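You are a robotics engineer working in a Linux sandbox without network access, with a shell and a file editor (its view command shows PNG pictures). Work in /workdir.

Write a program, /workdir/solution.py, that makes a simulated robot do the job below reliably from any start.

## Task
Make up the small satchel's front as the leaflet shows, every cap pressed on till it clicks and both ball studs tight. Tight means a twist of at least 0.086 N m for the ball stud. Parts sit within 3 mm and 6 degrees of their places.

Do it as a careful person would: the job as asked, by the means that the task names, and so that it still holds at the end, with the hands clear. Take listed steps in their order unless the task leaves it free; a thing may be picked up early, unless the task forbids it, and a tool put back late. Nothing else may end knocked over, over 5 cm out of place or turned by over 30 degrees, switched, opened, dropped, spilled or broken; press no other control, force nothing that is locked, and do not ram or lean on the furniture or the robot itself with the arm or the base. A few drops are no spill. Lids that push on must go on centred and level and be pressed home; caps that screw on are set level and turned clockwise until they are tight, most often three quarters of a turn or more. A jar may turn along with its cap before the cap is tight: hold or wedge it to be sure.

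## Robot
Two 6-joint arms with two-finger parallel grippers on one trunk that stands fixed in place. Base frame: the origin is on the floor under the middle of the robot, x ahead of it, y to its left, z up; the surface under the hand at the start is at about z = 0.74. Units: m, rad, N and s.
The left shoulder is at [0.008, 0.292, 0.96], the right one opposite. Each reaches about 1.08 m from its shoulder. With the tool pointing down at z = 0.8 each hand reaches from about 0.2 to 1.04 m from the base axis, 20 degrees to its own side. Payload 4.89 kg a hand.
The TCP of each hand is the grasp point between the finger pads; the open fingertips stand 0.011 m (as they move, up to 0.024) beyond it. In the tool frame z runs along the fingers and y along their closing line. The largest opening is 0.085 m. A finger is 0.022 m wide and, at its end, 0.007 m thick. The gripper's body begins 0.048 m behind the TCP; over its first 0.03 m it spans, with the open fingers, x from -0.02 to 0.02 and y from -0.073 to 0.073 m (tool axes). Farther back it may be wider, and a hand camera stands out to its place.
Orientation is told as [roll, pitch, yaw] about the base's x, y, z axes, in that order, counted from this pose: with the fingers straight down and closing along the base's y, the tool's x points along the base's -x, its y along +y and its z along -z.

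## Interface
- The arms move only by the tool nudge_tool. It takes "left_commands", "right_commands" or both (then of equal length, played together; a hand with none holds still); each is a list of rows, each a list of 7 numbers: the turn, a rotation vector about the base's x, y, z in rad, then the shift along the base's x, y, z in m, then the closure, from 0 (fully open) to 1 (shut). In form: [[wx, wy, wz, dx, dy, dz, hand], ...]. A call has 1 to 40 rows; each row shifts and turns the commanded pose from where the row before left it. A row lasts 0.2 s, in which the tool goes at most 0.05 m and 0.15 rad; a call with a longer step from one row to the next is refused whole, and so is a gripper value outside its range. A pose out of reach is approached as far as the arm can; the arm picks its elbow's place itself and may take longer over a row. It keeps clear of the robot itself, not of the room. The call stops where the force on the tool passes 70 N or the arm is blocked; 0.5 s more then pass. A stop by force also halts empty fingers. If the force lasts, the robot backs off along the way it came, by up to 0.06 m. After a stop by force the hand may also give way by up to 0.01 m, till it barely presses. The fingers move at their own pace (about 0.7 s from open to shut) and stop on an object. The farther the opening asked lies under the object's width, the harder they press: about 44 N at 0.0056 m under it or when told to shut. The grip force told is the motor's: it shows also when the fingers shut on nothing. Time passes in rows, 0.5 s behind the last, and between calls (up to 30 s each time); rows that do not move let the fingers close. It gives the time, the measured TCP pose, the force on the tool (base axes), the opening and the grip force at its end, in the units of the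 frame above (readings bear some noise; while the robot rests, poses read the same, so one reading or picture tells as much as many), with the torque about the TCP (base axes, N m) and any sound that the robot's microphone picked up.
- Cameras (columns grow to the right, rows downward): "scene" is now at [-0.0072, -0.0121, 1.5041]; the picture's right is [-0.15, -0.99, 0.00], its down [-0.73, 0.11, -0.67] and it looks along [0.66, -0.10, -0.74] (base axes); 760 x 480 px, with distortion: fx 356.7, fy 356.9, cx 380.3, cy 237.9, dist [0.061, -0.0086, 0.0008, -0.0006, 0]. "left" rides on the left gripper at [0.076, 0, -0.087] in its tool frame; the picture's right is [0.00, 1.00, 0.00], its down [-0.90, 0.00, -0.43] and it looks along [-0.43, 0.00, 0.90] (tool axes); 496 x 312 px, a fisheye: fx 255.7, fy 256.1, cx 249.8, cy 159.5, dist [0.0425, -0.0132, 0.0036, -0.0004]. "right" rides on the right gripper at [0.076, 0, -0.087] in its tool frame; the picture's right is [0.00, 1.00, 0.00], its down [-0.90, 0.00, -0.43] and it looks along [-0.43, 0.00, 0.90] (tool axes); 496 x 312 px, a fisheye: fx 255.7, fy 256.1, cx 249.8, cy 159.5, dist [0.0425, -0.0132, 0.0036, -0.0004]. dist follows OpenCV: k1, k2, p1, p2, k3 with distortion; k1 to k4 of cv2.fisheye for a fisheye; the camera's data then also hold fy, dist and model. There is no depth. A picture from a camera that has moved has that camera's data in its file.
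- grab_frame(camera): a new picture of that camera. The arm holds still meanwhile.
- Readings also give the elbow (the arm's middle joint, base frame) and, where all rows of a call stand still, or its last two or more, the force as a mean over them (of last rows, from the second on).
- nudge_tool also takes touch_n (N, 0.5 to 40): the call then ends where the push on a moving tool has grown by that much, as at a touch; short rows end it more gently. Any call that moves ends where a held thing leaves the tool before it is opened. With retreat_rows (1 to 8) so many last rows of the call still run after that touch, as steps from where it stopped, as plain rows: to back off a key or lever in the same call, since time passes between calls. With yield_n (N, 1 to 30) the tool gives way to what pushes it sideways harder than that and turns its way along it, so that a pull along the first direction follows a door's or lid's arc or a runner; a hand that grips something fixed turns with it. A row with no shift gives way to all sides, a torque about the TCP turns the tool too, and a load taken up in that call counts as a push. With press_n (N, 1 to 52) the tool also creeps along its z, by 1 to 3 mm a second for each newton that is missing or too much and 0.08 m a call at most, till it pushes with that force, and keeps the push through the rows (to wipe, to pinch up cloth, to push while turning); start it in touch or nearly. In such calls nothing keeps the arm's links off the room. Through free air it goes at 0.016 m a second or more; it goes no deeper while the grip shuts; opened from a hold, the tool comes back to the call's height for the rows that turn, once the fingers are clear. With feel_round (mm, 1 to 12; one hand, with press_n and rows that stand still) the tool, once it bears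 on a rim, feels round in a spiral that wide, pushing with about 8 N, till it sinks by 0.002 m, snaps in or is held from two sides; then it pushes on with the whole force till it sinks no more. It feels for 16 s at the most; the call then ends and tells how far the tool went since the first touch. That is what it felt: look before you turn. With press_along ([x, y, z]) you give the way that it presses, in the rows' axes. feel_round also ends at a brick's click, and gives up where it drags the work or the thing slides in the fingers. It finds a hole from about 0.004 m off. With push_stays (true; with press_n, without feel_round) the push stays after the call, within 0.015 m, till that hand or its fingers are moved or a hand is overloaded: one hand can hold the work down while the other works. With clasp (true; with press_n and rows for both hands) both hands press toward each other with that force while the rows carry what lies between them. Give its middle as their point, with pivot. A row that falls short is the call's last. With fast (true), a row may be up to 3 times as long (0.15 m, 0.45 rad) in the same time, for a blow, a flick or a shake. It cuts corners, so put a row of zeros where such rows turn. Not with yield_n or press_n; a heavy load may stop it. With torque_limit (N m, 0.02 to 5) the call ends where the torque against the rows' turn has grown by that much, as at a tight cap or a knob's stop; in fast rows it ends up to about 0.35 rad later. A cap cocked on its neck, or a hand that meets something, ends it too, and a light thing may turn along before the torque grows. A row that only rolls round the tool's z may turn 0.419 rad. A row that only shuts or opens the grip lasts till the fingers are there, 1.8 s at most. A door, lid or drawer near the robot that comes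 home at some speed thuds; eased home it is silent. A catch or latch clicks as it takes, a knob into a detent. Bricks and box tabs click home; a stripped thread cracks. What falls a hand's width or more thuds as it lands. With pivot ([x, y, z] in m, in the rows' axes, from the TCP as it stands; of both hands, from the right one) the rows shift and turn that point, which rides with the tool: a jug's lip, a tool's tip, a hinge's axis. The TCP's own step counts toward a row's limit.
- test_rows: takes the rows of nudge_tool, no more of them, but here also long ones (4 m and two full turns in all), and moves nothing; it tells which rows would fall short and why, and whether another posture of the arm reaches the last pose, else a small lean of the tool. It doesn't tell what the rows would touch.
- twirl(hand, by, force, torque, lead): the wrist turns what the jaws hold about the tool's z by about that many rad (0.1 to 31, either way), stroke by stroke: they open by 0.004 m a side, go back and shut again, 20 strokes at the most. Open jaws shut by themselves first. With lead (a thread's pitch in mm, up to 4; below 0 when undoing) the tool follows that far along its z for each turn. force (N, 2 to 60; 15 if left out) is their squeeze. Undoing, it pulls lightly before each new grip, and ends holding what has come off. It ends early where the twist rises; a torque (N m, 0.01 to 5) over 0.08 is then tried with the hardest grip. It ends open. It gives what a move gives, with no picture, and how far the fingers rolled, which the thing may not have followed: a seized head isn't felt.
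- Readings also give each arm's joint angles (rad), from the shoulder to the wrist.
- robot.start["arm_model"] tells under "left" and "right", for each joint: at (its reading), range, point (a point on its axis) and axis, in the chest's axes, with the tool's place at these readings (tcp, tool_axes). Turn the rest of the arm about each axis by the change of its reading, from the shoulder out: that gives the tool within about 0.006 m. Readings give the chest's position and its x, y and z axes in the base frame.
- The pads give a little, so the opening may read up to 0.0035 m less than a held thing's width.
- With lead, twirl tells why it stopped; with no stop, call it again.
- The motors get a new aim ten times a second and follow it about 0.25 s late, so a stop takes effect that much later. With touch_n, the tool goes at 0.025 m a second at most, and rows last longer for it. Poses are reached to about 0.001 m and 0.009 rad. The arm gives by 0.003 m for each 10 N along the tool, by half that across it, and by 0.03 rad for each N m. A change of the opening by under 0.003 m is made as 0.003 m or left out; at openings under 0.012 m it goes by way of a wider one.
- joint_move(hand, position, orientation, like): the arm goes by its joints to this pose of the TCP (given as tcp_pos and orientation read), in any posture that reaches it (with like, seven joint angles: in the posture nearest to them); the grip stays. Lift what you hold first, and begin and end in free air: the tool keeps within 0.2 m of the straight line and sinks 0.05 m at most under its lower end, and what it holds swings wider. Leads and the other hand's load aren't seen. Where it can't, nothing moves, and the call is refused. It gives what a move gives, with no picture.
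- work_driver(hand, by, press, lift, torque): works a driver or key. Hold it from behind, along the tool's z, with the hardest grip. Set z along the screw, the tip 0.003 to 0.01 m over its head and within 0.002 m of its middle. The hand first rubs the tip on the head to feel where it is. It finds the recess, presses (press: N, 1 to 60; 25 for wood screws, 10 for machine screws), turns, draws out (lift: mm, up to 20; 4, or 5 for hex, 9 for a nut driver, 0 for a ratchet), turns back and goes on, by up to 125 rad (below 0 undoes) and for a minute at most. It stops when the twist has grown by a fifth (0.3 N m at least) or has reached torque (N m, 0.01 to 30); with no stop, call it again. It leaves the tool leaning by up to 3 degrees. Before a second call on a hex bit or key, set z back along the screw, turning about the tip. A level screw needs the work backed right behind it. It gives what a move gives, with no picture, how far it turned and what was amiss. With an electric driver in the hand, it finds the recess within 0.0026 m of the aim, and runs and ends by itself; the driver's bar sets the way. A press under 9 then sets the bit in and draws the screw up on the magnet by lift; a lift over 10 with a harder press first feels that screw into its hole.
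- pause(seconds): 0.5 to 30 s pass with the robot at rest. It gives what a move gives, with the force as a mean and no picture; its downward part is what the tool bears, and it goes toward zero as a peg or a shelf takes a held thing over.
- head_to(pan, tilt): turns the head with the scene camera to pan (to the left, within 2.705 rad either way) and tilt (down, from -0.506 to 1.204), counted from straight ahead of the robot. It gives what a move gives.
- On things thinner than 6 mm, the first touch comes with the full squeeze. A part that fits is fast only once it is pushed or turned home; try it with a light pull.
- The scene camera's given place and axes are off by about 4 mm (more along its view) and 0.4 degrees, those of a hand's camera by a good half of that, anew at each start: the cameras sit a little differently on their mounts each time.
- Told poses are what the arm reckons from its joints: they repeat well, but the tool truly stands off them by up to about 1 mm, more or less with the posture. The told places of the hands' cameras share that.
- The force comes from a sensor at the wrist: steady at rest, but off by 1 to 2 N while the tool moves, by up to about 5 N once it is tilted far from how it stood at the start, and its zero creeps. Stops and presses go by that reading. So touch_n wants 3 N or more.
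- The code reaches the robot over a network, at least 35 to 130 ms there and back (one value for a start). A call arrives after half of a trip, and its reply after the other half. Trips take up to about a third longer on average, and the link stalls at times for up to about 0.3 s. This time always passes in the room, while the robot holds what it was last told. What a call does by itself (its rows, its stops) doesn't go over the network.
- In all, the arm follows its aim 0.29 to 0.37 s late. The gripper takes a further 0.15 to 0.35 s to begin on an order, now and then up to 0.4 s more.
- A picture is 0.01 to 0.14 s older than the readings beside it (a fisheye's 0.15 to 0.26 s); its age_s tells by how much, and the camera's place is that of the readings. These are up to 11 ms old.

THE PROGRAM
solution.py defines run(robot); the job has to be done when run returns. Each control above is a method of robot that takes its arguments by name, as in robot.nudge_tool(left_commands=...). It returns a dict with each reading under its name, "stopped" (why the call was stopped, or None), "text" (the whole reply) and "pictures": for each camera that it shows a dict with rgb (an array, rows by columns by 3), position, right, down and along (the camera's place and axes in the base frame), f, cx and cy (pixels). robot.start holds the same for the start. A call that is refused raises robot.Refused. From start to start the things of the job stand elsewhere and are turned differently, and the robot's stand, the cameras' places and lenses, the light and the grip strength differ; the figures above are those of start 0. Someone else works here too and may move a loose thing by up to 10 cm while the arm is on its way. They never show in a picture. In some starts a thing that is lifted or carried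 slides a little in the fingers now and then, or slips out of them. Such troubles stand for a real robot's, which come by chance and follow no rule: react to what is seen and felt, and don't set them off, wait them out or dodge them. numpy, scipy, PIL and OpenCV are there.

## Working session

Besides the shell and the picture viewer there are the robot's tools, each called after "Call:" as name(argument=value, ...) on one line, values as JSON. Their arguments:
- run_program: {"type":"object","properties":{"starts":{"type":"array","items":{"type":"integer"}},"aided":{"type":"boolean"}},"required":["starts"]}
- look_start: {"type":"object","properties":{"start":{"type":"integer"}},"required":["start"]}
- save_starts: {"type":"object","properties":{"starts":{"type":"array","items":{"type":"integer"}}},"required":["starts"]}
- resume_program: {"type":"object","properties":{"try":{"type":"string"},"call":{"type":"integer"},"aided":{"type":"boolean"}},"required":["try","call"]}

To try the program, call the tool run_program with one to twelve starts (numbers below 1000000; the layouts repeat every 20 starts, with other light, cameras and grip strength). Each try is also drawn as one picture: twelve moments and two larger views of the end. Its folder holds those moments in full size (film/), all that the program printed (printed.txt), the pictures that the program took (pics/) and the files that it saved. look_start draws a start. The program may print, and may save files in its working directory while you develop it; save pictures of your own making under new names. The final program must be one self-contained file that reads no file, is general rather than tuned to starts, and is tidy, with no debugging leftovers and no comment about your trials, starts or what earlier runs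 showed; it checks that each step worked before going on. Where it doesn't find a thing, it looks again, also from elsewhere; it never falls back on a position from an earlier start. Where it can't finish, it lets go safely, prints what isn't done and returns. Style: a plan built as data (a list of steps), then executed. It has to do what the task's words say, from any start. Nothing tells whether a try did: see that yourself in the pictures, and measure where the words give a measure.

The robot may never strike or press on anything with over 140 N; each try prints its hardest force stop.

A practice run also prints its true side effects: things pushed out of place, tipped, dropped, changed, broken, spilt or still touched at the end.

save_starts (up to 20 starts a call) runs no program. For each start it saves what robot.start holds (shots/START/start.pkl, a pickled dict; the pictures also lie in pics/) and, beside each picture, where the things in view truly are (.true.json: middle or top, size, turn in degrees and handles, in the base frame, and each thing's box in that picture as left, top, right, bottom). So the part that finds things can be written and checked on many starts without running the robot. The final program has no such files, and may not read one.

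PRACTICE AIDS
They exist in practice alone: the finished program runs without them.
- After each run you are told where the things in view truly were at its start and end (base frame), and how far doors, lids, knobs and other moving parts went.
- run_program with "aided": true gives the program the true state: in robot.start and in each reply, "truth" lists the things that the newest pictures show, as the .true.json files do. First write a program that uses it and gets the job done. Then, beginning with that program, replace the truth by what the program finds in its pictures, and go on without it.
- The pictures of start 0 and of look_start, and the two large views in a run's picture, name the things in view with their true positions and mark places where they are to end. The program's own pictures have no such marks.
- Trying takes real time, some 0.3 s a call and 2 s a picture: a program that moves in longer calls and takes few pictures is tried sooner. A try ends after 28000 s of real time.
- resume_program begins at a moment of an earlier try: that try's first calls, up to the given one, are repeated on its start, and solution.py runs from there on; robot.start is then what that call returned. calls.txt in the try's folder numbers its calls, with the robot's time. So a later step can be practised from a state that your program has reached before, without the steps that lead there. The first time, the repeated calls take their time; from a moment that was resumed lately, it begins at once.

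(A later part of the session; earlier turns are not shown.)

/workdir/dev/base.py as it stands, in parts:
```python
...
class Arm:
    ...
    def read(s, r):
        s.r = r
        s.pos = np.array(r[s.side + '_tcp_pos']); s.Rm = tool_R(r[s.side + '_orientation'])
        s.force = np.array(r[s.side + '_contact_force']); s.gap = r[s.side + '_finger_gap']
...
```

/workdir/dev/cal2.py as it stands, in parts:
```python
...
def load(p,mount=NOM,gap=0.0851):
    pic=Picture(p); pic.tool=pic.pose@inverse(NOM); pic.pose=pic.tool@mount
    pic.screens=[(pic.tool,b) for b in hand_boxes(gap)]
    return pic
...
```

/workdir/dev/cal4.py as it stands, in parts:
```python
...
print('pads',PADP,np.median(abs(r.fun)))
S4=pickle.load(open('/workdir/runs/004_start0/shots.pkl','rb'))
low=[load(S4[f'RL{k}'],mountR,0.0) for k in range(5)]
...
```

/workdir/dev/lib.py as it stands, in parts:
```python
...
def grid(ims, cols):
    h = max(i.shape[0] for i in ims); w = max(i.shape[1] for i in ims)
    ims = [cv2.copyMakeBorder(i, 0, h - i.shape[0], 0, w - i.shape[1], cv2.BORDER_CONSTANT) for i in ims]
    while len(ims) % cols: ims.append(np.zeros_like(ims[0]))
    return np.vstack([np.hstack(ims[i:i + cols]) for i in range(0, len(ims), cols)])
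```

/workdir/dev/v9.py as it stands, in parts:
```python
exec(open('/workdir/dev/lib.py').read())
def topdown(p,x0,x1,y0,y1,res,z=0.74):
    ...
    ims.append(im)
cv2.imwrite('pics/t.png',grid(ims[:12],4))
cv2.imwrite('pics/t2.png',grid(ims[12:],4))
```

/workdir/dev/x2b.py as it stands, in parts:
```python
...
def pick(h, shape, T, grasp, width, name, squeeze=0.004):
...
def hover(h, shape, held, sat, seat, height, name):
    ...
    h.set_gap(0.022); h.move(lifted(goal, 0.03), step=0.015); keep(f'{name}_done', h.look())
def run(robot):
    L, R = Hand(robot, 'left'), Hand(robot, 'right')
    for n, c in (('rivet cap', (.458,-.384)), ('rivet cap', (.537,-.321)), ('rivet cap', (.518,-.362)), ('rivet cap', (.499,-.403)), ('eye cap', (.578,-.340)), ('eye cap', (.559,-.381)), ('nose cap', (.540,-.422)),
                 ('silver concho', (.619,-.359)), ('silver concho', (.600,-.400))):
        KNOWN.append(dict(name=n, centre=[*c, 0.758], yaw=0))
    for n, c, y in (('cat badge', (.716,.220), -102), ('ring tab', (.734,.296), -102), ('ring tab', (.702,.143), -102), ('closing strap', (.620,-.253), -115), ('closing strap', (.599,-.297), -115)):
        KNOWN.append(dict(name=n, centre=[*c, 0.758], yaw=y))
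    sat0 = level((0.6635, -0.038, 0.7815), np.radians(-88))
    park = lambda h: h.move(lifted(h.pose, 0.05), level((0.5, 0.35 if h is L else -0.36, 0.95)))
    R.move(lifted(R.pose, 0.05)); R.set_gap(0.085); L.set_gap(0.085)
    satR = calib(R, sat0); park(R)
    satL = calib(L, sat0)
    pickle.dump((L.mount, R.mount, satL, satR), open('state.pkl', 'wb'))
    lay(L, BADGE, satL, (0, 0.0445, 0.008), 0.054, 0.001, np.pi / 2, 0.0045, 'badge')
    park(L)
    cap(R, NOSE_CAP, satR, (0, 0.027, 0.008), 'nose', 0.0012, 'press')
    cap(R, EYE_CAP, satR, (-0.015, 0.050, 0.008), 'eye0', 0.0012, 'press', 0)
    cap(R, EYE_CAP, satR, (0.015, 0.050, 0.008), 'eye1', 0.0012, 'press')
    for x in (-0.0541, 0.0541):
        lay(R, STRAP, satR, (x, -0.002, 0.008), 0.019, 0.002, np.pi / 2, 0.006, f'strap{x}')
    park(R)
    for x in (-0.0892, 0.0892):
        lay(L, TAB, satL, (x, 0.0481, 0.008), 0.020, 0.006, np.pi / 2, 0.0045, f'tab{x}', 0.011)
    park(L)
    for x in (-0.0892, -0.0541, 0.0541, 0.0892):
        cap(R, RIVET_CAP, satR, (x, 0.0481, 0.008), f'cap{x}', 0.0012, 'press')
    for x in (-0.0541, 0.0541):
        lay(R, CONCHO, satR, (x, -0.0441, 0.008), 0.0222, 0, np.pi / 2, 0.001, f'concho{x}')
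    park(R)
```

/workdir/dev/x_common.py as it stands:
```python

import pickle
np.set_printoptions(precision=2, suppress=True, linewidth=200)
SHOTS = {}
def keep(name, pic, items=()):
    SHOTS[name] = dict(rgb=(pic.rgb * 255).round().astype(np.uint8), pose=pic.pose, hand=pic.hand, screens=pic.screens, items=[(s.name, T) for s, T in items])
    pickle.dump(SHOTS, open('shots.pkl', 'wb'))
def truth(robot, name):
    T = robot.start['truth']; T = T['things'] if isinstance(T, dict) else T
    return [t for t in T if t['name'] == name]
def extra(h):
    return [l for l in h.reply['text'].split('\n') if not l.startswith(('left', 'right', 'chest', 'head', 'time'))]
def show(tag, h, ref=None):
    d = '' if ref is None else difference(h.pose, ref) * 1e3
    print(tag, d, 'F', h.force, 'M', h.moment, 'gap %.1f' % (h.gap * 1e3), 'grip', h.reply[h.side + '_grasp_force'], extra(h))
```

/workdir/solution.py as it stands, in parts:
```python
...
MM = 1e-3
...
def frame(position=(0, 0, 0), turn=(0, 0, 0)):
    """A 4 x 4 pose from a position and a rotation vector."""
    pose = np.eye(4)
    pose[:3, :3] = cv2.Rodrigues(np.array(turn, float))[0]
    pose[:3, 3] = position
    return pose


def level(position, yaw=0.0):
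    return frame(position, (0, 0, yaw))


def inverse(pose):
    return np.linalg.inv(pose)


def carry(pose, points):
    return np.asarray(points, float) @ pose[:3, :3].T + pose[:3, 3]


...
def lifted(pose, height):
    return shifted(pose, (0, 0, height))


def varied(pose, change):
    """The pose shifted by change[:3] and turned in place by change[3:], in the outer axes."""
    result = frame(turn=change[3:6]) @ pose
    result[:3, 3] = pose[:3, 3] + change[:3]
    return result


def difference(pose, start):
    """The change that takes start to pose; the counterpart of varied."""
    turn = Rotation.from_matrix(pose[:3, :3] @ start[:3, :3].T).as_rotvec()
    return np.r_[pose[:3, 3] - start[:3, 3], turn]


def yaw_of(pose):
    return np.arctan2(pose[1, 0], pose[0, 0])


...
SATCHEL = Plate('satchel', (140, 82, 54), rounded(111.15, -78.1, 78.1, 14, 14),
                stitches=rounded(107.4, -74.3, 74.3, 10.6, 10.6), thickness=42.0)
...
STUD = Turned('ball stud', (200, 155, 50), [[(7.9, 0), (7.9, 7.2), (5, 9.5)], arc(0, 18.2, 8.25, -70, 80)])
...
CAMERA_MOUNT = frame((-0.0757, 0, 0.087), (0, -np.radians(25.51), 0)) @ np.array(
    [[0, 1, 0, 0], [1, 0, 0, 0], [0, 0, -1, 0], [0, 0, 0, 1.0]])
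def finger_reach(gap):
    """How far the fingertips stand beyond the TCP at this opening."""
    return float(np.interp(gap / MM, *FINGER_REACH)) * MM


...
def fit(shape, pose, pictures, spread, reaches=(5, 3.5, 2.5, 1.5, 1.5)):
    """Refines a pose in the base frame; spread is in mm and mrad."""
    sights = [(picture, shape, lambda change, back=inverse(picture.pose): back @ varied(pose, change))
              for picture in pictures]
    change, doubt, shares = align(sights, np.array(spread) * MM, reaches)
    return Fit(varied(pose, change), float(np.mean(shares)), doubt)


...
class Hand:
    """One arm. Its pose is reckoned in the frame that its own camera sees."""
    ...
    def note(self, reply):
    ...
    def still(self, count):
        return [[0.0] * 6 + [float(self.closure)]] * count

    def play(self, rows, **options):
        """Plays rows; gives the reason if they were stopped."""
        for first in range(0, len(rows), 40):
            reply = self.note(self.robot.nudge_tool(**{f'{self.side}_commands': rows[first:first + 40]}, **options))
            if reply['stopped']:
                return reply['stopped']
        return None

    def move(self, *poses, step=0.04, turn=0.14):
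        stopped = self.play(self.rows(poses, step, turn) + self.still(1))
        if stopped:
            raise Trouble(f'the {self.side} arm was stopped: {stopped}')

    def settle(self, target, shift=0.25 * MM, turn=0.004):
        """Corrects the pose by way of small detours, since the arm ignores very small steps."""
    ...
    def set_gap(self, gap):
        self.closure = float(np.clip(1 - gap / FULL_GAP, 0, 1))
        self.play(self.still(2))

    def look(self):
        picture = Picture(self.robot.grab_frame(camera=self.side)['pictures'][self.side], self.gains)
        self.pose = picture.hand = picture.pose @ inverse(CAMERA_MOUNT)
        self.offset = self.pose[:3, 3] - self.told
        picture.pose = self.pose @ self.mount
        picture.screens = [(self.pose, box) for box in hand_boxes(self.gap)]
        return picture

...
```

```bash
cd /workdir; cat runs/010_start3/printed.txt | sed 's/"stopped in row \([0-9]*\)[^"]*"/STOP\1/' | grep -v '^up\|^down\|^shut\|^open\|^aligned' | cut -c1-200
```

```text
right mount [ 0.43 -0.8  -0.22  0.28 -1.35  0.97] 0.7083243327893307 [663.49 -37.32 782.7 ]
left mount [ 1.22  2.17  2.16  0.25 -2.23  1.91] 0.6899881548992363 [663.72 -37.84 781.04]
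badge seen [-0.53  0.26 -0.75  0.    0.    2.34] 0.765111583721771
  held [ 0.01  0.04 -0.53  0.11  1.6   4.99] [0.15 0.05 0.25 5.28 5.13 3.36] 0.7083913049688417
  sat [ 0.27 -0.39  0.15 -0.   -0.   -1.89] [1.32 0.07 0.06 0.   0.   1.34] 0.6240838065582834
touch [ 0.4  -0.18  1.11 -2.67 -4.54 -0.4 ] F [-0.6  0.2 -0.4] M [-0.04 -0.03  0.02] gap 54.0 grip 21.1 [STOP10]
  placed [ 0.57  0.52  0.61  4.12 -3.34 -5.2 ] 0.7766097194687867
nose seen [-0.52  0.88  0.11 -0.    0.   -0.  ] 0.7657437313745927
  held [ 0.22 -0.65  0.03  0.   -0.   -0.  ] [0.24 0.16 0.29 0.   0.   0.  ] 0.6872452117392944
  sat [ 0.01 -0.23  0.12  0.   -0.    0.24] [0.05 0.05 0.05 0.   0.   0.62] 0.6604547170478278
touch [ 0.5   0.01  0.85 -2.96 -1.11  0.38] F [-0.1 -0.7  1.1] M [0.09 0.   0.03] gap 12.2 grip 29.3 [STOP6]
 push [ 0.8   0.01 -0.85 -0.96 -1.04 -1.61] F [ 0.  -0.5  0.8] M [ 0.08 -0.03  0.01] gap 12.2 grip 28.5 ['heard: snap', STOP10]
eye0 seen [-0.42  0.47 -0.92  0.    0.   -0.  ] 0.8305054664434075
  held [ 0.17  0.78  0.04  0.   -0.    0.  ] [0.14 0.23 0.29 0.   0.   0.  ] 0.7542604326563376
  sat [-0.7   0.22  0.41  0.    0.    0.55] [0.06 1.04 0.06 0.   0.   0.82] 0.8004321896327049
touch [ 0.29  0.61 -0.54  2.    0.1   2.28] F [-0.2 -0.1  2.1] M [ 0.17 -0.08  0.02] gap 12.2 grip 30.0 []
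 push [ 0.29  0.91 -1.14 -0.1   2.    2.29] F [-0.8  0.1  2.2] M [ 0.02 -0.09  0.02] gap 12.2 grip 29.5 ['heard: snap', STOP9]
eye1 seen [-0.98  0.71  0.68 -0.   -0.   -0.  ] 0.8723588272726566
  held [-0.08 -0.82 -0.03  0.    0.   -0.  ] [0.24 0.2  0.29 0.   0.   0.  ] 0.5702624993310791
  sat [-0.43 -0.19  0.18  0.   -0.   -3.31] [0.12 0.04 0.05 0.   0.   0.98] 0.7298422720156684
touch [ 0.11  0.03  1.45 -2.94 -2.09 -6.07] F [ 0.  -0.4  1.5] M [0.07 0.   0.02] gap 12.2 grip 28.7 [STOP6]
 push [ 0.61 -0.07 -0.15 -2.94 -2.09 -6.07] F [-0.1 -0.1  1.3] M [ 0.04 -0.02  0.01] gap 12.5 grip 29.2 ['heard: snap', STOP9]
strap-0.0541 seen [-1.38  0.63  0.89  0.    0.    3.14] 0.7019550077359014
  held [-0.6   0.45  0.01 -0.5  -2.23  5.46] [0.12 0.02 0.26 9.49 3.67 0.66] 0.7706665528707329
  sat [-0.55 -0.36 -0.74  0.   -0.   -1.54] [0.03 0.05 0.06 0.   0.   0.49] 0.7408961729980929
touch [ 0.05  0.77  1.13 -0.53  0.73 -3.57] F [-0.3  0.   3.2] M [ 0.05 -0.19  0.07] gap 18.6 grip 20.9 []
  placed [-0.78 -0.3  -0.37  5.72 -1.2  -7.33] 0.8115581192015724
strap0.0541 seen [-1.05  0.31  0.34 -0.   -0.    4.06] 0.6370603363903282
  held [ 0.14 -0.32  1.09 -1.11 -1.05 -0.79] [0.11 0.02 0.26 9.5  3.75 0.66] 0.7656552515443101
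  sat [-0.72  0.49  1.01  0.   -0.   -0.88] [0.03 0.05 0.07 0.   0.   0.48] 0.7423179025372365
touch [ 0.06  0.21 -0.29 -2.07 -1.14  3.44] F [-0.1 -0.9  1.6] M [ 0.13 -0.03  0.02] gap 18.6 grip 20.3 []
  placed [ 0.21 -0.96  0.71 14.29 -2.32  8.17] 0.783148979234344
tab-0.0892 seen [-1.86  0.52 -0.35  0.    0.    0.28] 0.7481499120425186
  held [-0.3  -0.25  0.35 -2.04  0.83  9.24] [ 0.44  0.12  0.72  9.59  8.82 15.35] 0.6021374830615223
  sat [-0.64 -0.68 -0.4   0.    0.   -1.37] [0.12 0.05 0.14 0.   0.   1.05] 0.7620224121304476
touch [ 0.25 -0.26  9.6   0.01 -2.14 -0.77] F [-0.4 -0.2 -0.1] M [0.02 0.01 0.01] gap 20.1 grip 21.2 [STOP7]
  placed [  0.63  -1.39   2.53  18.54  -1.49 -15.  ] 0.7723728632754189
tab0.0892 seen [-1.72  0.97  0.27  0.    0.   -3.92] 0.7559082227323329
  held [-0.52 -0.23  0.44 -1.86 -1.16 13.27] [ 0.44  0.14  0.72  9.5   9.05 13.78] 0.5373538662912746
  sat [-0.47  0.21 -0.01 -0.    0.   -1.78] [0.18 0.05 0.23 0.   0.   1.17] 0.6302932998105775
touch [-0.12  0.02  1.58  2.15 -1.08  5.48] F [0.1 0.2 0.3] M [-0.01  0.    0.02] gap 20.1 grip 21.2 [STOP10]
  placed [-0.36 -0.82  1.91 12.48 -0.38 -8.73] 0.77659805778933
cap-0.0892 seen [-0.21  0.31 -0.06  0.    0.    0.  ] 0.7520222407678172
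  held [ 0.4  -0.32  0.04 -0.   -0.   -0.  ] [0.26 0.22 0.3  0.   0.   0.  ] 0.5241601228761922
  sat [-0.65 -0.52 -0.42  0.    0.   -2.18] [0.1  0.04 0.11 0.   0.   1.06] 0.7019614651418845
touch [ 0.08  0.45  1.9  -4.92 -2.19  2.81] F [0.4 0.4 1.6] M [-0.02  0.01  0.01] gap 13.7 grip 25.8 [STOP6]
 push [ 0.28  0.45 -0.2  -2.   -0.08  2.81] F [0.8 0.2 2.8] M [-0.04  0.    0.  ] gap 13.7 grip 25.0 ['heard: snap', STOP10]
cap-0.0541 seen [-0.96 -0.17  0.65  0.   -0.    0.  ] 0.6620488814324431
  held [-0.16 -0.4   0.05  0.   -0.   -0.  ] [0.22 0.17 0.29 0.   0.   0.  ] 0.6687461390789828
  sat [-0.89 -0.47 -0.21  0.   -0.    0.92] [0.12 0.04 0.07 0.   0.   1.24] 0.5918593823799192
touch [ 0.28  0.02  1.74 -0.   -0.   -2.3 ] F [ 0.4 -0.2  2.1] M [0.07 0.06 0.01] gap 13.7 grip 25.9 [STOP6]
 push [ 0.58  0.02 -1.46  2.    0.08 -2.3 ] F [0.8 0.5 1.5] M [-0.02  0.1   0.02] gap 13.7 grip 25.7 ['heard: snap', STOP11]
cap0.0541 seen [-0.48  0.32 -0.19  0.   -0.    0.  ] 0.7377934226647649
  held [-0.23  0.77  0.01  0.   -0.   -0.  ] [0.22 0.23 0.3  0.   0.   0.  ] 0.46746164150425074
  sat [-1.29 -0.32  0.31  0.   -0.    0.36] [0.12 0.04 0.07 0.   0.   1.15] 0.6469442936513997
touch [ 0.23 -0.08  0.4  -0.09  2.    0.27] F [0.3 0.3 2.3] M [-0.01  0.01  0.01] gap 13.7 grip 26.2 [STOP6]
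 push [ 0.73  0.12 -1.6  -0.08  2.   -0.73] F [0.  0.4 2.1] M [0.01 0.02 0.01] gap 13.7 grip 25.8 ['heard: snap', STOP10]
cap0.0892 seen [-0.95  0.51  1.72 -0.   -0.    0.  ] 0.6577496695195595
  held [ 0.08 -0.02  0.06  0.   -0.   -0.  ] [0.24 0.19 0.29 0.   0.   0.  ] 0.6173629768299796
  sat [-1.03 -0.26  0.04  0.    0.    0.69] [0.19 0.05 0.22 0.   0.   1.15] 0.7065667293675334
touch [-0.21  0.33  2.54 -1.96 -1.07 -0.07] F [0.1 0.1 2.3] M [0.02 0.05 0.01] gap 13.7 grip 26.2 [STOP6]
 push [-0.01  0.23 -0.56 -1.96 -1.07 -0.07] F [-0.1  0.   1.5] M [0.01 0.   0.01] gap 13.7 grip 25.3 ['heard: snap', STOP10]
concho-0.0541 seen [-1.76  0.47  1.78 -0.    0.   -0.  ] 0.6804969540404786
  held [-0.11 -0.98 -0.08 -0.    0.   -0.  ] [0.18 0.08 0.27 0.   0.   0.  ] 0.719653298114553
  sat [-0.76 -0.03 -0.42  0.   -0.    0.7 ] [0.04 0.06 0.08 0.   0.   0.67] 0.685985234100969
touch [ 0.31  0.3   1.01 -3.07  1.89 -0.69] F [-0.1 -0.6  0.4] M [0.08 0.04 0.  ] gap 20.5 grip 21.2 [STOP10]
  placed [-0.27  0.13 -0.01  3.18 -0.96  1.43] 0.6813467375467249
concho0.0541 seen [-1.52  0.51  1.5   0.    0.    0.  ] 0.5818694715139565
  held [-0.68 -0.01 -0.09 -0.    0.   -0.  ] [0.18 0.08 0.26 0.   0.   0.  ] 0.7514049924004974
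  sat [-0.48 -0.19  0.3   0.   -0.    1.14] [0.04 0.06 0.08 0.   0.   0.6 ] 0.7028225933043837
touch [-0.31 -0.07  0.34  2.96  1.11 -3.14] F [-0.1 -0.3  1. ] M [ 0.06 -0.02  0.02] gap 20.5 grip 21.7 [STOP10]
  placed [-0.04 -0.76  0.08  8.72 -1.51 -0.54] 0.6935594741339516
```

View /workdir/runs/010_start3/film.png

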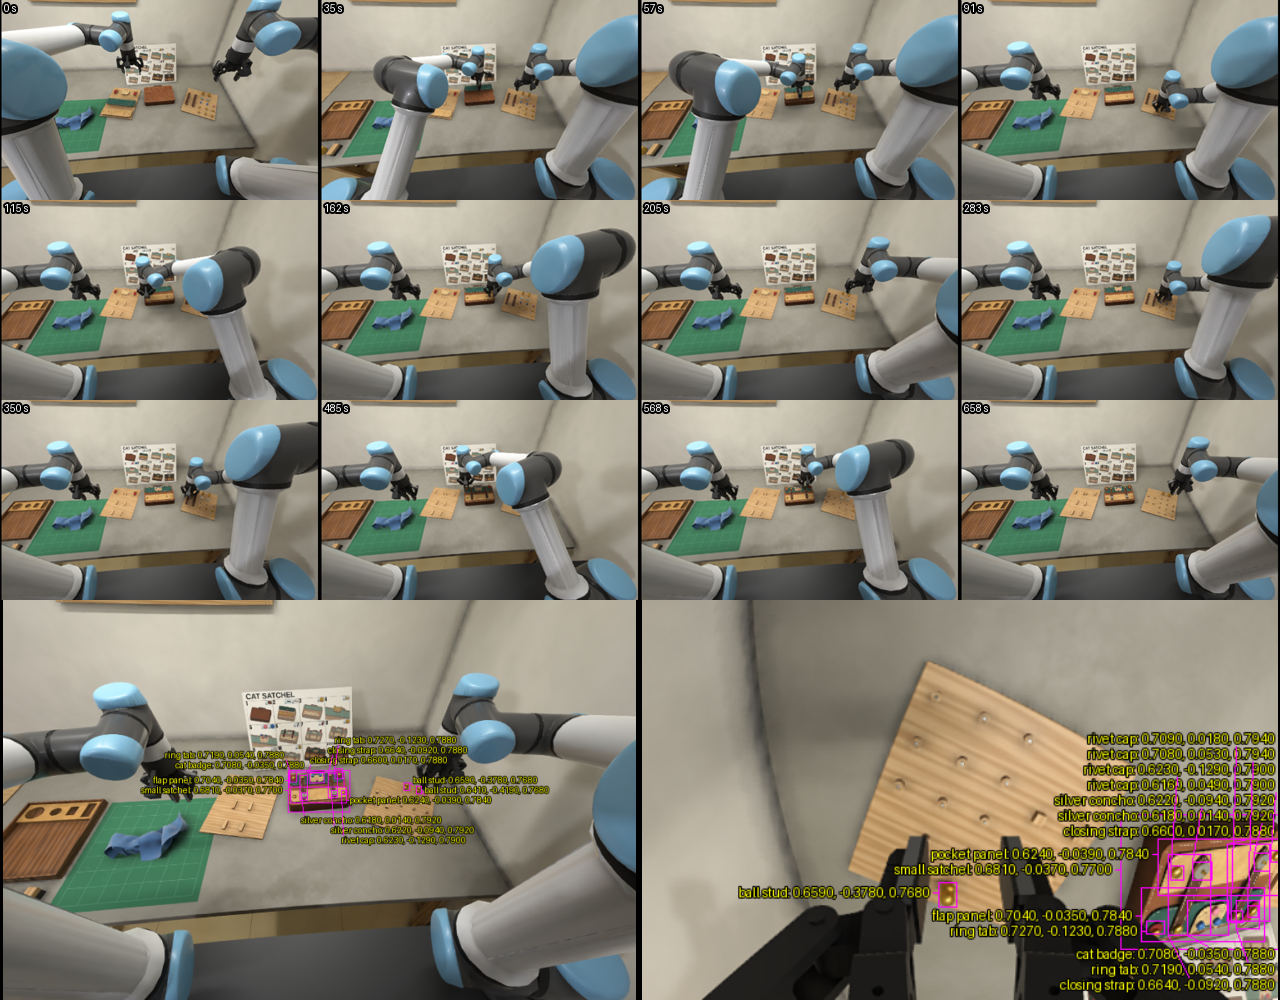

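```bash
cd /workdir; tail -3 runs/010_start3/calls.txt; python3 - <<'E'
s=open('/workdir/dev/x2b.py').read()
s=s[:s.index('def run(robot)')]+'''def run(robot):
    R = Hand(robot, 'right')
    R.mount = varied(CAMERA_MOUNT, np.array([0.43, -0.8, -0.22, 0.28, -1.35, 0.97]) * MM)
    sat = level((0.6630, -0.0375, 0.7827), np.radians(-88))
    R.look()
    h = R; shape = STUD; name = 'stud'; width = 0.0162
    held = pick(h, shape, level((0.659, -0.378, 0.755)), frame((0, 0, finger_reach(width) + 0.003)), width, name, 0.004)
    goal = hover(h, shape, held, sat, level((-0.0541, -0.0441, 0.012), np.pi / 2), 0.012, name)
    for k in range(12):
        h.play([[0, 0, 0, 0, 0, -0.0012, h.closure]] + h.still(2)); show(f' step{k}', h, goal)
        if h.force[2] > 4: break
    keep('touch', h.look())
    for k in range(14):
        h.play([[0, 0, -0.4, 0, 0, 0, h.closure]] + h.still(2), press_n=5) if k < 4 else None
        if k < 4: show(f' turn{k}', h, goal)
    for k in range(8):
        h.note(robot.twirl(hand='right', by=1.5, force=20, torque=0.11, lead=1.0)); show(f' twirl{k}', h, goal)
        keep(f'twirl{k}', h.look())
    h.set_gap(0.03); h.move(lifted(goal, 0.04)); keep('done', h.look())
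'''
open('/workdir/dev/x4.py','w').write(s)
E
cat dev/p[0-9]_*.py dev/x_common.py dev/x4.py > solution.py
```

```text
474 655.3 s nudge_tool
475 655.4 s grab_frame
476 658.3 s nudge_tool
```

Call:
resume_program(try="010_start3", call=476, aided=true)

```text
start 3: the program ran to its end; ended at 829 s after 47 calls; force stops 0; side effects: none; picture: runs/011_start3/film.png
truly, at the start (base frame, m): small satchel middle [0.681, -0.038, 0.77], turned -88.0 degrees; pocket panel middle [0.528, 0.26, 0.759], turned -102.0 degrees; flap panel middle [0.616, 0.241, 0.759], turned -102.0 degrees; cat badge middle [0.716, 0.22, 0.759], turned -102.0 degrees; closing strap middle [0.62, -0.253, 0.759], turned -115.0 degrees; ring tab middle [0.734, 0.296, 0.759], turned -102.0 degrees; silver concho middle [0.619, -0.359, 0.757], turned -115.0 degrees; closing strap middle [0.599, -0.297, 0.759], turned -115.0 degrees; ring tab middle [0.702, 0.143, 0.759], turned -102.0 degrees; silver concho middle [0.6, -0.4, 0.757], turned -115.0 degrees; ball stud middle [0.659, -0.378, 0.768], turned -115.0 degrees; ball stud middle [0.641, -0.419, 0.768], turned -115.0 degrees; rivet cap middle [0.496, -0.303, 0.758], turned -115.0 degrees; rivet cap middle [0.477, -0.343, 0.758], turned -115.0 degrees; rivet cap middle [0.458, -0.384, 0.758], turned -115.0 degrees; rivet cap middle [0.537, -0.321, 0.758], turned -115.0 degrees
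truly, at the end (base frame, m): small satchel middle [0.681, -0.037, 0.77], turned -87.0 degrees; pocket panel middle [0.624, -0.039, 0.784], turned -87.0 degrees; flap panel middle [0.704, -0.035, 0.784], turned -87.0 degrees; cat badge middle [0.708, -0.035, 0.788], turned -88.0 degrees; closing strap middle [0.66, 0.017, 0.788], turned -88.0 degrees; ring tab middle [0.719, 0.054, 0.788], turned -88.0 degrees; silver concho middle [0.618, 0.015, 0.792], turned -110.0 degrees; closing strap middle [0.664, -0.092, 0.788], turned -86.0 degrees; ring tab middle [0.727, -0.123, 0.788], turned -87.0 degrees; silver concho middle [0.622, -0.094, 0.792], turned -111.0 degrees; ball stud middle [0.617, 0.014, 0.81], turned -168.0 degrees; ball stud middle [0.641, -0.419, 0.768], turned -115.0 degrees; rivet cap middle [0.616, 0.049, 0.79], turned -110.0 degrees; rivet cap middle [0.623, -0.129, 0.79], turned -111.0 degrees; rivet cap middle [0.709, 0.018, 0.794], turned -111.0 degrees; rivet cap middle [0.715, -0.125, 0.794], turned -111.0 degrees
.37] F [ 0.1 -0.4 -0.8] M [0.07 0.01 0.02] gap 16.3 grip 19.8 []
 step1 [ 0.27  0.27  9.95 -4.07  1.85  2.37] F [-0.5 -0.4 -0.2] M [ 0.05 -0.08  0.01] gap 16.3 grip 19.9 []
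 step2 [ 0.17  0.27  8.55 -4.07  1.85  2.37] F [-0.4 -0.3 -0.1] M [ 0.04 -0.06  0.01] gap 16.3 grip 20.4 []
 step3 [ 0.37  0.17  7.55 -4.07  1.85  2.37] F [-0.7 -0.5 -0.3] M [ 0.08 -0.08  0.01] gap 16.3 grip 19.9 []
 step4 [ 0.37  0.57  6.55 -4.07  1.85  2.37] F [-0.2 -0.3 -0.5] M [ 0.06 -0.01  0.01] gap 16.3 grip 19.9 []
 step5 [-0.03  0.47  4.85 -2.15  3.92  2.37] F [-1.  -0.4  0.8] M [0.09 0.04 0.  ] gap 16.3 grip 20.3 []
 step6 [-0.03  0.47  4.85 -2.15  3.92  2.37] F [-0.6 -0.9  5.2] M [ 0.07 -0.03 -0.02] gap 16.3 grip 19.5 []
 turn0 [  -0.05    0.44    4.65   -1.66    2.31 -396.63] F [-0.3  0.2  3. ] M [-0.04 -0.01  0.  ] gap 16.3 grip 19.8 []
 turn1 [  -0.05    0.44    4.55    0.73    1.92 -801.63] F [-0.7 -1.1  8.2] M [-0.07 -0.09  0.01] gap 16.3 grip 20.2 []
 turn2 [    0.05     0.44     4.45    -1.8      1.14 -1198.63] F [-0.5 -1.3  4.1] M [ 0.14 -0.09  0.  ] gap 16.3 grip 19.9 []
 turn3 [    0.05     0.44     4.35     0.       0.   -1593.63] F [ 0.  -0.9  7.6] M [0.   0.02 0.02] gap 16.3 grip 19.9 []
 twirl0 [    0.25     0.44     4.25    -3.32     0.69 -2051.63] F [-0.5 -0.5  0. ] M [ 0.09 -0.06  0.  ] gap 24.7 grip 0.1 ['fingers rolled: 1.501', 'strokes: 2']
 twirl1 [    0.15     0.31     4.45    11.92     5.74 -1461.64] F [-0.9 -0.5  0. ] M [ 0.08 -0.13 -0.01] gap 24.7 grip 0.1 ['fingers rolled: 1.501', 'strokes: 2']
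 twirl2 [    0.65     1.22     4.3     18.01     3.39 -1913.64] F [-0.3 -0.1  0.7] M [ 0.03 -0.04  0.  ] gap 24.7 grip 0.1 ['fingers rolled: 1.501', 'strokes: 2']
 twirl3 [    0.45     1.19     4.34    20.51    -2.8  -1316.66] F [-0.3 -0.1  0.1] M [ 0.03 -0.05  0.  ] gap 24.7 grip 0.0 ['fingers rolled: 1.501', 'strokes: 2']
 twirl4 [    0.24     0.8      4.21    22.39    -4.69 -1771.66] F [-0.5  0.2  0.7] M [-0.03 -0.07  0.02] gap 24.7 grip 0.2 ['fingers rolled: 1.501', 'strokes: 2']
 twirl5 [    0.04     1.12     4.28    21.17    -8.12 -1180.63] F [-1.1 -0.4  0. ] M [ 0.07 -0.15 -0.02] gap 24.3 grip 0.0 ['fingers rolled: 1.501', 'strokes: 2']
 twirl6 [    0.09     0.56     3.97    22.22    -7.84 -1634.65] F [-0.1  0.4  0.6] M [-0.06 -0.01  0.  ] gap 25.1 grip 0.0 ['fingers rolled: 1.501', 'strokes: 2']
 twirl7 [    0.26     1.01     3.74    25.36    -3.98 -2086.65] F [ 0.  -1.   0.4] M [0.16 0.01 0.02] gap 24.7 grip 0.1 ['fingers rolled: 1.501', 'strokes: 2']
```

```bash
cd /workdir; head -8 runs/011_start3/printed.txt; cat > dev/v7.py <<'E'
import sys
exec(open('/workdir/dev/lib.py').read())
S=pickle.load(open(sys.argv[1]+'/shots.pkl','rb'))
print(list(S))
names=sys.argv[2].split(',')
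ims=[]
for n in names:
    im=S[n]['rgb'][100:290,150:350,::-1]
    im=cv2.resize(im,None,fx=2.5,fy=2.5,interpolation=cv2.INTER_CUBIC); cv2.putText(im,n,(5,20),0,0.6,(0,0,255),2); ims.append(im)
cv2.imwrite('pics/t.png',grid(ims,3))
E
python3 dev/v7.py runs/011_start3 stud_pre,stud_hover,touch,twirl0,twirl7,done
```

```text
stud seen [-0.3   0.54  0.39  0.    0.   -0.  ] 0.6974819446639464
down [-0.25  0.34 -0.3  -7.    0.02 -7.  ] F [-1.1 -0.7  0.2] M [ 0.11 -0.14  0.01] gap 28.9 grip 0.1 []
shut [-0.25  0.44 -0.4  -7.    0.02 -7.  ] F [-1.3 -0.7  0.5] M [ 0.12 -0.16  0.02] gap 16.3 grip 19.4 []
up  F [-0.3 -0.1 -1. ] M [ 0.04 -0.04 -0.02] gap 16.3 grip 20.1 []
  held [ 0.23  0.28  0.1  -0.    0.    0.  ] [0.27 0.11 0.28 0.   0.   0.  ] 0.46330958138961326
  sat [-0.22 -0.85 -0.65  0.   -0.    7.72] [0.04 0.06 0.08 0.   0.   0.64] 0.7050021627464516
aligned [ 0.17  0.17 11.95 -4.14  3.85  2.38] F [ 0.4 -0.5 -0.1] M [0.09 0.07 0.01] gap 16.3 grip 19.6 []
 step0 [ 0.17  0.27 11.05 -4.07  1.85  2.37] F [ 0.1 -0.4 -0.8] M [0.07 0.01 0.02] gap 16.3 grip 19.8 []
['stud_pre', 'stud_hover', 'touch', 'twirl0', 'twirl1', 'twirl2', 'twirl3', 'twirl4', 'twirl5', 'twirl6', 'twirl7', 'done']
```

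View /workdir/pics/t.png

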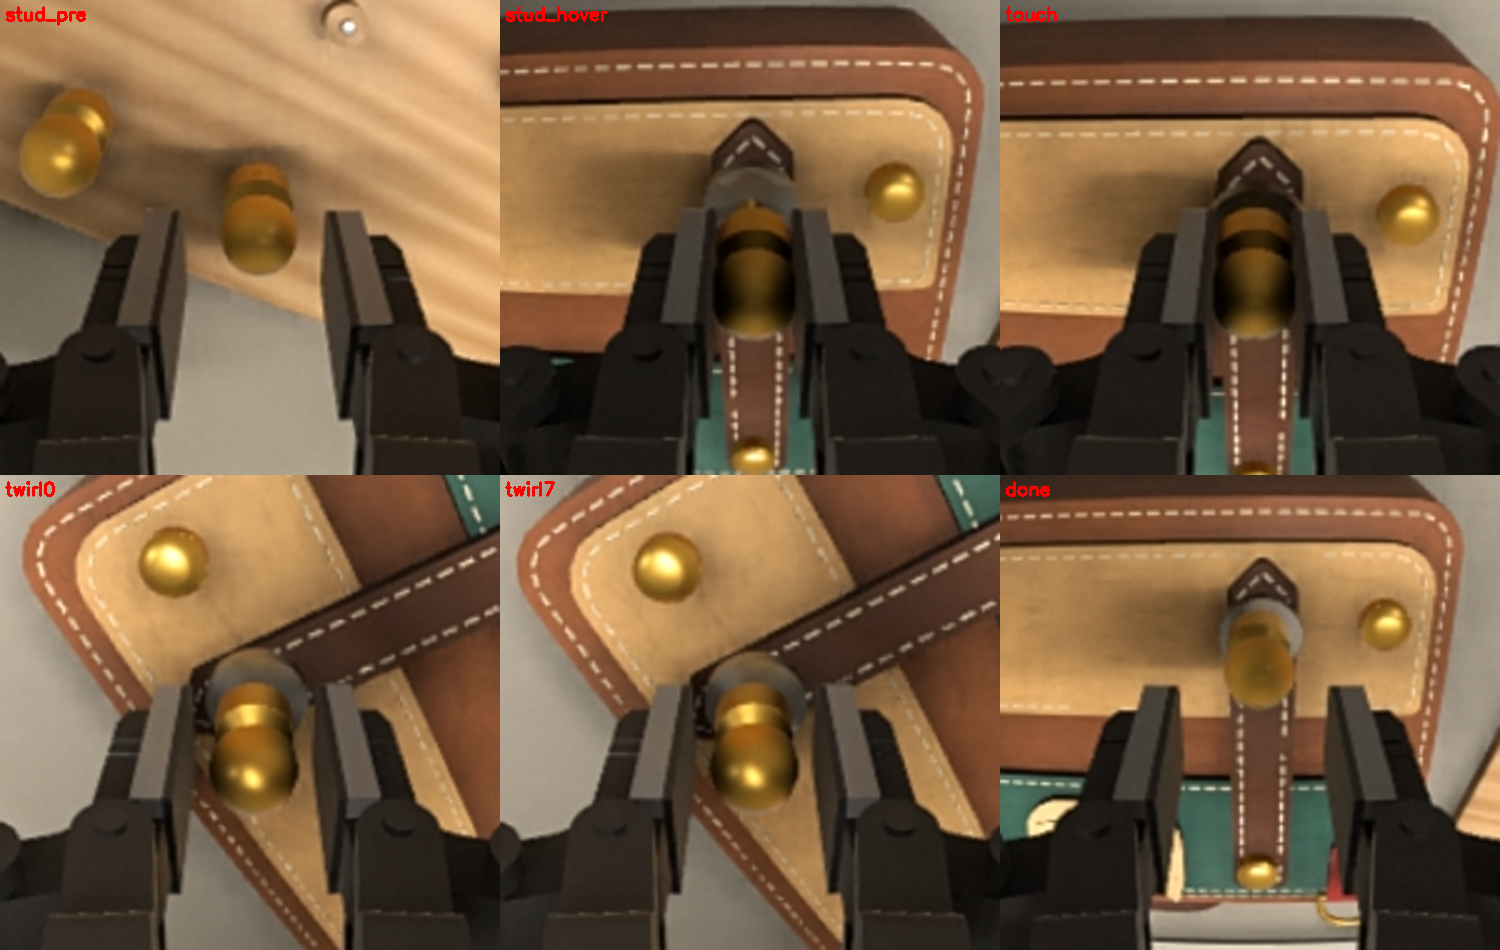

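```bash
cd /workdir; tail -32 runs/011_start3/calls.txt | tr '\n' ';'; python3 - <<'E'
s=open('/workdir/dev/x2b.py').read()
s=s[:s.index('def run(robot)')]+'''def run(robot):
    h = Hand(robot, 'right')
    h.mount = varied(CAMERA_MOUNT, np.array([0.43, -0.8, -0.22, 0.28, -1.35, 0.97]) * MM)
    sat = level((0.6630, -0.0375, 0.7827), np.radians(-88))
    p = h.look(); sat = fit(SATCHEL, sat, [p], [2, 2, .3, 0, 0, 10], (3, 2, 1.5)).pose
    f = fit(STUD, sat @ frame((-0.0541, -0.0441, 0.015)), [p], [.3, .3, 2, 0, 0, 0]); print('stud', (inverse(sat) @ f.pose)[:3, 3] * 1e3, f.share, yaw_of(sat))
    z = 0.003
    for k in range(4):
        goal = level(carry(sat, (-0.0541, -0.0441, 0.012 + finger_reach(0.016) + 0.002)), 0)
        h.move(lifted(goal, z)); h.settle(lifted(goal, z))
        h.note(robot.twirl(hand='right', by=12, force=20, torque=0.11, lead=0.8)); show(f' twirl{k}', h, goal); print(h.reply['time'], {k: v for k, v in h.reply.items() if not k.startswith(('left', 'right', 'chest', 'text', 'truth'))})
        z = difference(h.pose, goal)[2]
        h.move(lifted(goal, 0.03)); p = h.look(); sat = fit(SATCHEL, sat, [p], [2, 2, .3, 0, 0, 10], (3, 2, 1.5)).pose
        f = fit(STUD, sat @ frame((-0.0541, -0.0441, 0.013)), [p], [.3, .3, 2, 0, 0, 0]); print('stud', (inverse(sat) @ f.pose)[:3, 3] * 1e3, f.share, yaw_of(sat))
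    keep('done', p)
'''
open('/workdir/dev/x4.py','w').write(s)
E
cat dev/p[0-9]_*.py dev/x_common.py dev/x4.py > solution.py
```

```text
492 677.6 s nudge_tool;493 678.9 s nudge_tool;494 680.2 s nudge_tool;495 681.4 s nudge_tool;496 682.7 s nudge_tool;497 684.0 s nudge_tool;498 685.2 s nudge_tool;499 686.5 s nudge_tool;500 686.5 s grab_frame;501 687.9 s nudge_tool;502 689.2 s nudge_tool;503 690.5 s nudge_tool;504 691.8 s nudge_tool;505 705.3 s twirl;506 705.4 s grab_frame;507 725.6 s twirl;508 725.6 s grab_frame;509 739.6 s twirl;510 739.7 s grab_frame;511 759.9 s twirl;512 759.9 s grab_frame;513 774.4 s twirl;514 774.5 s grab_frame;515 794.7 s twirl;516 794.8 s grab_frame;517 809.4 s twirl;518 809.4 s grab_frame;519 823.0 s twirl;520 823.1 s grab_frame;521 824.6 s nudge_tool;522 828.4 s nudge_tool;523 828.5 s grab_frame;
```

Call:
resume_program(try="011_start3", call=523, aided=true)

```text
start 3: the program ran to its end; ended at 992 s after 35 calls; force stops 0; side effects: none; picture: runs/012_start3/film.png
truly, at the start (base frame, m): small satchel middle [0.681, -0.038, 0.77], turned -88.0 degrees; pocket panel middle [0.528, 0.26, 0.759], turned -102.0 degrees; flap panel middle [0.616, 0.241, 0.759], turned -102.0 degrees; cat badge middle [0.716, 0.22, 0.759], turned -102.0 degrees; closing strap middle [0.62, -0.253, 0.759], turned -115.0 degrees; ring tab middle [0.734, 0.296, 0.759], turned -102.0 degrees; silver concho middle [0.619, -0.359, 0.757], turned -115.0 degrees; closing strap middle [0.599, -0.297, 0.759], turned -115.0 degrees; ring tab middle [0.702, 0.143, 0.759], turned -102.0 degrees; silver concho middle [0.6, -0.4, 0.757], turned -115.0 degrees; ball stud middle [0.659, -0.378, 0.768], turned -115.0 degrees; ball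 stud middle [0.641, -0.419, 0.768], turned -115.0 degrees; rivet cap middle [0.496, -0.303, 0.758], turned -115.0 degrees; rivet cap middle [0.477, -0.343, 0.758], turned -115.0 degrees; rivet cap middle [0.458, -0.384, 0.758], turned -115.0 degrees; rivet cap middle [0.537, -0.321, 0.758], turned -115.0 degrees
truly, at the end (base frame, m): small satchel middle [0.68, -0.037, 0.77], turned -87.0 degrees; pocket panel middle [0.624, -0.039, 0.784], turned -87.0 degrees; flap panel middle [0.704, -0.035, 0.784], turned -87.0 degrees; cat badge middle [0.707, -0.035, 0.788], turned -88.0 degrees; closing strap middle [0.659, 0.017, 0.788], turned -87.0 degrees; ring tab middle [0.718, 0.054, 0.788], turned -88.0 degrees; silver concho middle [0.617, 0.014, 0.792], turned -110.0 degrees; closing strap middle [0.664, -0.092, 0.788], turned -86.0 degrees; ring tab middle [0.727, -0.123, 0.788], turned -87.0 degrees; silver concho middle [0.621, -0.094, 0.792], turned -111.0 degrees; ball stud middle [0.616, 0.014, 0.807], turned -122.0 degrees; ball stud middle [0.641, -0.419, 0.768], turned -115.0 degrees; rivet cap middle [0.615, 0.049, 0.79], turned -110.0 degrees; rivet cap middle [0.623, -0.129, 0.79], turned -111.0 degrees; rivet cap middle [0.707, 0.053, 0.794], turned -111.0 degrees; rivet cap middle [0.708, 0.018, 0.794], turned -111.0 degrees
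stud [-53.93 -44.16  14.45] 0.6921808725195265 -1.5302359001239836
 twirl0 [ -1.11   0.24   1.97  -9.93   8.72 566.03] F [-0.5 -0.4  0.2] M [ 0.07 -0.06 -0.01] gap 24.7 grip 0.1 ['fingers rolled: 12.008', 'strokes: 6']
885.4 {'stopped': None, 'time': 885.4, 'head pan, tilt': [-0.058, 0.859], 'fingers rolled': 12.008, 'strokes': 6, 'pictures': {}}
stud [-54.04 -44.24  13.73] 0.698423352013595 -1.5254754695208446
 twirl1 [ -0.9    0.26   0.98   3.17 -10.69 575.99] F [-0.4  0.2  0.5] M [-0.01 -0.03  0.  ] gap 25.1 grip 0.1 ['fingers rolled: 12.008', 'strokes: 6']
945.9 {'stopped': None, 'time': 945.9, 'head pan, tilt': [-0.058, 0.859], 'fingers rolled': 12.008, 'strokes': 6, 'pictures': {}}
stud [-54.1  -44.11  12.46] 0.6691271872205644 -1.5242835729260809
 twirl2 [   0.22   -0.37    1.9     2.31    1.65 -328.  ] F [-1.  -0.2  0.1] M [ 0.05 -0.14  0.  ] gap 24.7 grip 0.1 ['fingers rolled: 0.157', 'strokes: 2', 'stopped: the twist at the wrist rose to the torque asked for']
968.5 {'stopped': 'the twist at the wrist rose to the torque asked for', 'time': 968.5, 'head pan, tilt': [-0.058, 0.859], 'fingers rolled': 0.157, 'strokes': 2, 'pictures': {}}
stud [-54.06 -44.16  12.2 ] 0.6825074367816978 -1.5264944850270519
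 twirl3 [ -0.11  -0.29   2.07  -0.96   2.02 -44.  ] F [ 0.2 -0.1  1. ] M [0.03 0.03 0.01] gap 24.7 grip 0.0 ['fingers rolled: 0.0', 'strokes: 2', 'stopped: the twist at the wrist rose to the torque asked for']
989.9 {'stopped': 'the twist at the wrist rose to the torque asked for', 'time': 989.9, 'head pan, tilt': [-0.058, 0.859], 'fingers rolled': 0.0, 'strokes': 2, 'pictures': {}}
stud [-54.11 -44.16  12.24] 0.649962209569165 -1.5241252661163598
```

```bash
cd /workdir; tail -2 runs/012_start3/calls.txt; python3 - <<'E'
s=open('/workdir/dev/x2b.py').read()
s=s[:s.index('def run(robot)')]+'''def run(robot):
    h = Hand(robot, 'right')
    h.mount = varied(CAMERA_MOUNT, np.array([0.43, -0.8, -0.22, 0.28, -1.35, 0.97]) * MM)
    sat = level((0.6630, -0.0375, 0.7827), np.radians(-87.3))
    p = h.look(); sat = fit(SATCHEL, sat, [p], [2, 2, .3, 0, 0, 10], (3, 2, 1.5)).pose
    goal = level(carry(sat, (-0.0541, -0.0441, 0.012 + finger_reach(0.016) + 0.002)), 0)
    h.move(goal); h.settle(goal); h.set_gap(0.008)
    h.play(h.still(10)); show('grip', h, goal)
    for k in range(22):
        h.play([[0, 0, -0.015, 0, 0, 0, h.closure]] + h.still(8))
        p = h.look(); s = fit(SATCHEL, sat, [p], [2, 2, .3, 0, 0, 20], (4, 3, 2, 1.5)).pose
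        print(k, 'yaw %.0f' % (yaw_of(h.pose) * 1e3), 'M', h.moment[2], h.force, 'sat', difference(s, sat)[[0, 1, 5]] * 1e3, extra(h))
    h.set_gap(0.03); h.move(lifted(goal, 0.04))
'''
open('/workdir/dev/x4.py','w').write(s)
E
cat dev/p[0-9]_*.py dev/x_common.py dev/x4.py > solution.py
```

```text
557 991.5 s nudge_tool
558 991.6 s grab_frame
```

Call:
resume_program(try="012_start3", call=558, aided=true)

```text
start 3: the program ran to its end; ended at 1064 s after 55 calls; force stops 0; side effects: none; picture: runs/013_start3/film.png
truly, at the start (base frame, m): small satchel middle [0.681, -0.038, 0.77], turned -88.0 degrees; pocket panel middle [0.528, 0.26, 0.759], turned -102.0 degrees; flap panel middle [0.616, 0.241, 0.759], turned -102.0 degrees; cat badge middle [0.716, 0.22, 0.759], turned -102.0 degrees; closing strap middle [0.62, -0.253, 0.759], turned -115.0 degrees; ring tab middle [0.734, 0.296, 0.759], turned -102.0 degrees; silver concho middle [0.619, -0.359, 0.757], turned -115.0 degrees; closing strap middle [0.599, -0.297, 0.759], turned -115.0 degrees; ring tab middle [0.702, 0.143, 0.759], turned -102.0 degrees; silver concho middle [0.6, -0.4, 0.757], turned -115.0 degrees; ball stud middle [0.659, -0.378, 0.768], turned -115.0 degrees; ball stud middle [0.641, -0.419, 0.768], turned -115.0 degrees; rivet cap middle [0.496, -0.303, 0.758], turned -115.0 degrees; rivet cap middle [0.477, -0.343, 0.758], turned -115.0 degrees; rivet cap middle [0.458, -0.384, 0.758], turned -115.0 degrees; rivet cap middle [0.537, -0.321, 0.758], turned -115.0 degrees
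truly, at the end (base frame, m): small satchel middle [0.68, -0.037, 0.77], turned -87.0 degrees; pocket panel middle [0.624, -0.039, 0.784], turned -87.0 degrees; flap panel middle [0.704, -0.035, 0.784], turned -87.0 degrees; cat badge middle [0.707, -0.035, 0.788], turned -88.0 degrees; closing strap middle [0.659, 0.017, 0.788], turned -87.0 degrees; ring tab middle [0.719, 0.054, 0.788], turned -88.0 degrees; silver concho middle [0.617, 0.015, 0.792], turned -110.0 degrees; closing strap middle [0.664, -0.092, 0.788], turned -86.0 degrees; ring tab middle [0.727, -0.123, 0.788], turned -87.0 degrees; silver concho middle [0.621, -0.094, 0.792], turned -111.0 degrees; ball stud middle [0.617, 0.014, 0.807], turned -127.0 degrees; ball stud middle [0.641, -0.419, 0.768], turned -115.0 degrees; rivet cap middle [0.615, 0.049, 0.79], turned -110.0 degrees; rivet cap middle [0.623, -0.128, 0.79], turned -111.0 degrees; rivet cap middle [0.707, 0.054, 0.794], turned -112.0 degrees; rivet cap middle [0.708, 0.019, 0.794], turned -111.0 degrees
grip [-0.18  0.41  0.38 -1.99 -5.    1.99] F [-1.1 -0.7  0.7] M [ 0.04 -0.15 -0.01] gap 16.3 grip 31.7 []
0 yaw -8 M 0.03 [-0.8 -0.2  0.4] sat [-0.02  0.05 -1.01] []
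1 yaw -25 M 0.02 [-0.1  0.   0.7] sat [-0.15  0.29 -0.7 ] []
2 yaw -42 M 0.01 [-0.7 -0.4  0.4] sat [-0.14  0.13 -0.97] []
3 yaw -55 M 0.01 [-0.9 -0.3  0.4] sat [ 0.08  0.05 -1.05] []
4 yaw -72 M 0.01 [-0.6 -0.3  0.7] sat [-0.2   0.21 -0.91] []
5 yaw -84 M 0.03 [ 0.1 -0.4  0.1] sat [-0.5   0.11 -1.01] []
6 yaw -102 M 0.02 [-0.1 -0.7  0.8] sat [-0.3   0.13 -1.12] []
7 yaw -114 M 0.02 [-0.2 -0.5  0.7] sat [-0.09  0.05 -0.94] []
8 yaw -131 M 0.02 [ 0.  -0.9  0.3] sat [-0.41  0.06 -0.91] []
9 yaw -143 M 0.02 [-0.1 -0.9  0.5] sat [-0.11  0.01 -1.38] []
10 yaw -160 M 0.04 [ 1.1 -0.6  1.3] sat [-0.05 -0.06 -1.37] []
11 yaw -177 M 0.02 [-1.2 -0.1  1.2] sat [-0.11  0.08 -1.32] []
12 yaw -189 M 0.05 [-0.2 -0.3  1.4] sat [-0.11  0.02 -1.65] []
13 yaw -206 M 0.03 [-0.3  0.1  1. ] sat [-0.39  0.24 -1.75] []
14 yaw -223 M 0.03 [ 1.  -0.5  0.5] sat [-0.29 -0.07 -1.73] []
15 yaw -234 M 0.04 [-0.1 -0.8  1.1] sat [-0.12 -0.02 -1.29] []
16 yaw -251 M 0.05 [ 0.  -0.7  0.7] sat [-0.3   0.03 -1.63] []
17 yaw -267 M 0.05 [ 0.1 -0.8  0.4] sat [-0.08  0.18 -1.3 ] []
18 yaw -277 M 0.03 [ 0.6 -0.9  0.4] sat [-0.07 -0.07 -1.31] []
19 yaw -294 M 0.05 [ 0.3 -0.7  0.3] sat [-0.02  0.02 -1.15] []
20 yaw -311 M 0.03 [ 0.  -0.6  0.7] sat [-0.18  0.04 -1.8 ] []
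21 yaw -327 M 0.06 [ 0.  -0.4  0.5] sat [-0.19 -0.12 -1.74] []
```

```bash
cd /workdir; python3 - <<'E'
s=open('/workdir/dev/x2b.py').read()
s=s[:s.index('def run(robot)')]+'''def run(robot):
    h = Hand(robot, 'right')
    h.mount = varied(CAMERA_MOUNT, np.array([0.43, -0.8, -0.22, 0.28, -1.35, 0.97]) * MM)
    sat = level((0.6630, -0.0375, 0.7827), np.radians(-87.3))
    p = h.look(); sat = fit(SATCHEL, sat, [p], [2, 2, .3, 0, 0, 10], (3, 2, 1.5)).pose
    def tr():
        T = robot.grab_frame(camera='right')['truth']; T = T['things'] if isinstance(T, dict) else T
        return [(t['name'], t['centre'], t['yaw']) for t in T if t['name'] == 'small satchel' or t['name'] == 'ball stud' and t['centre'][2] > 0.8]
    print(tr())
    for tq in (0.09, 0.11, 0.13, 0.15, 0.18, 0.22, 0.27, 0.33, 0.45):
        goal = level(carry(sat, (-0.0541, -0.0441, 0.012 + finger_reach(0.016) + 0.002)), 0.5)
        h.move(goal); h.settle(goal)
        h.note(robot.twirl(hand='right', by=1.5, force=20, torque=tq, lead=0.8)); print(tq, extra(h), tr())
        p = h.look(); sat = fit(SATCHEL, sat, [p], [4, 4, .3, 0, 0, 50], (9, 6, 4, 3, 2, 1.5)).pose
    h.set_gap(0.03); h.move(lifted(goal, 0.04))
'''
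open('/workdir/dev/x4.py','w').write(s)
E
cat dev/p[0-9]_*.py dev/x_common.py dev/x4.py > solution.py
```

```text
(no output)
```

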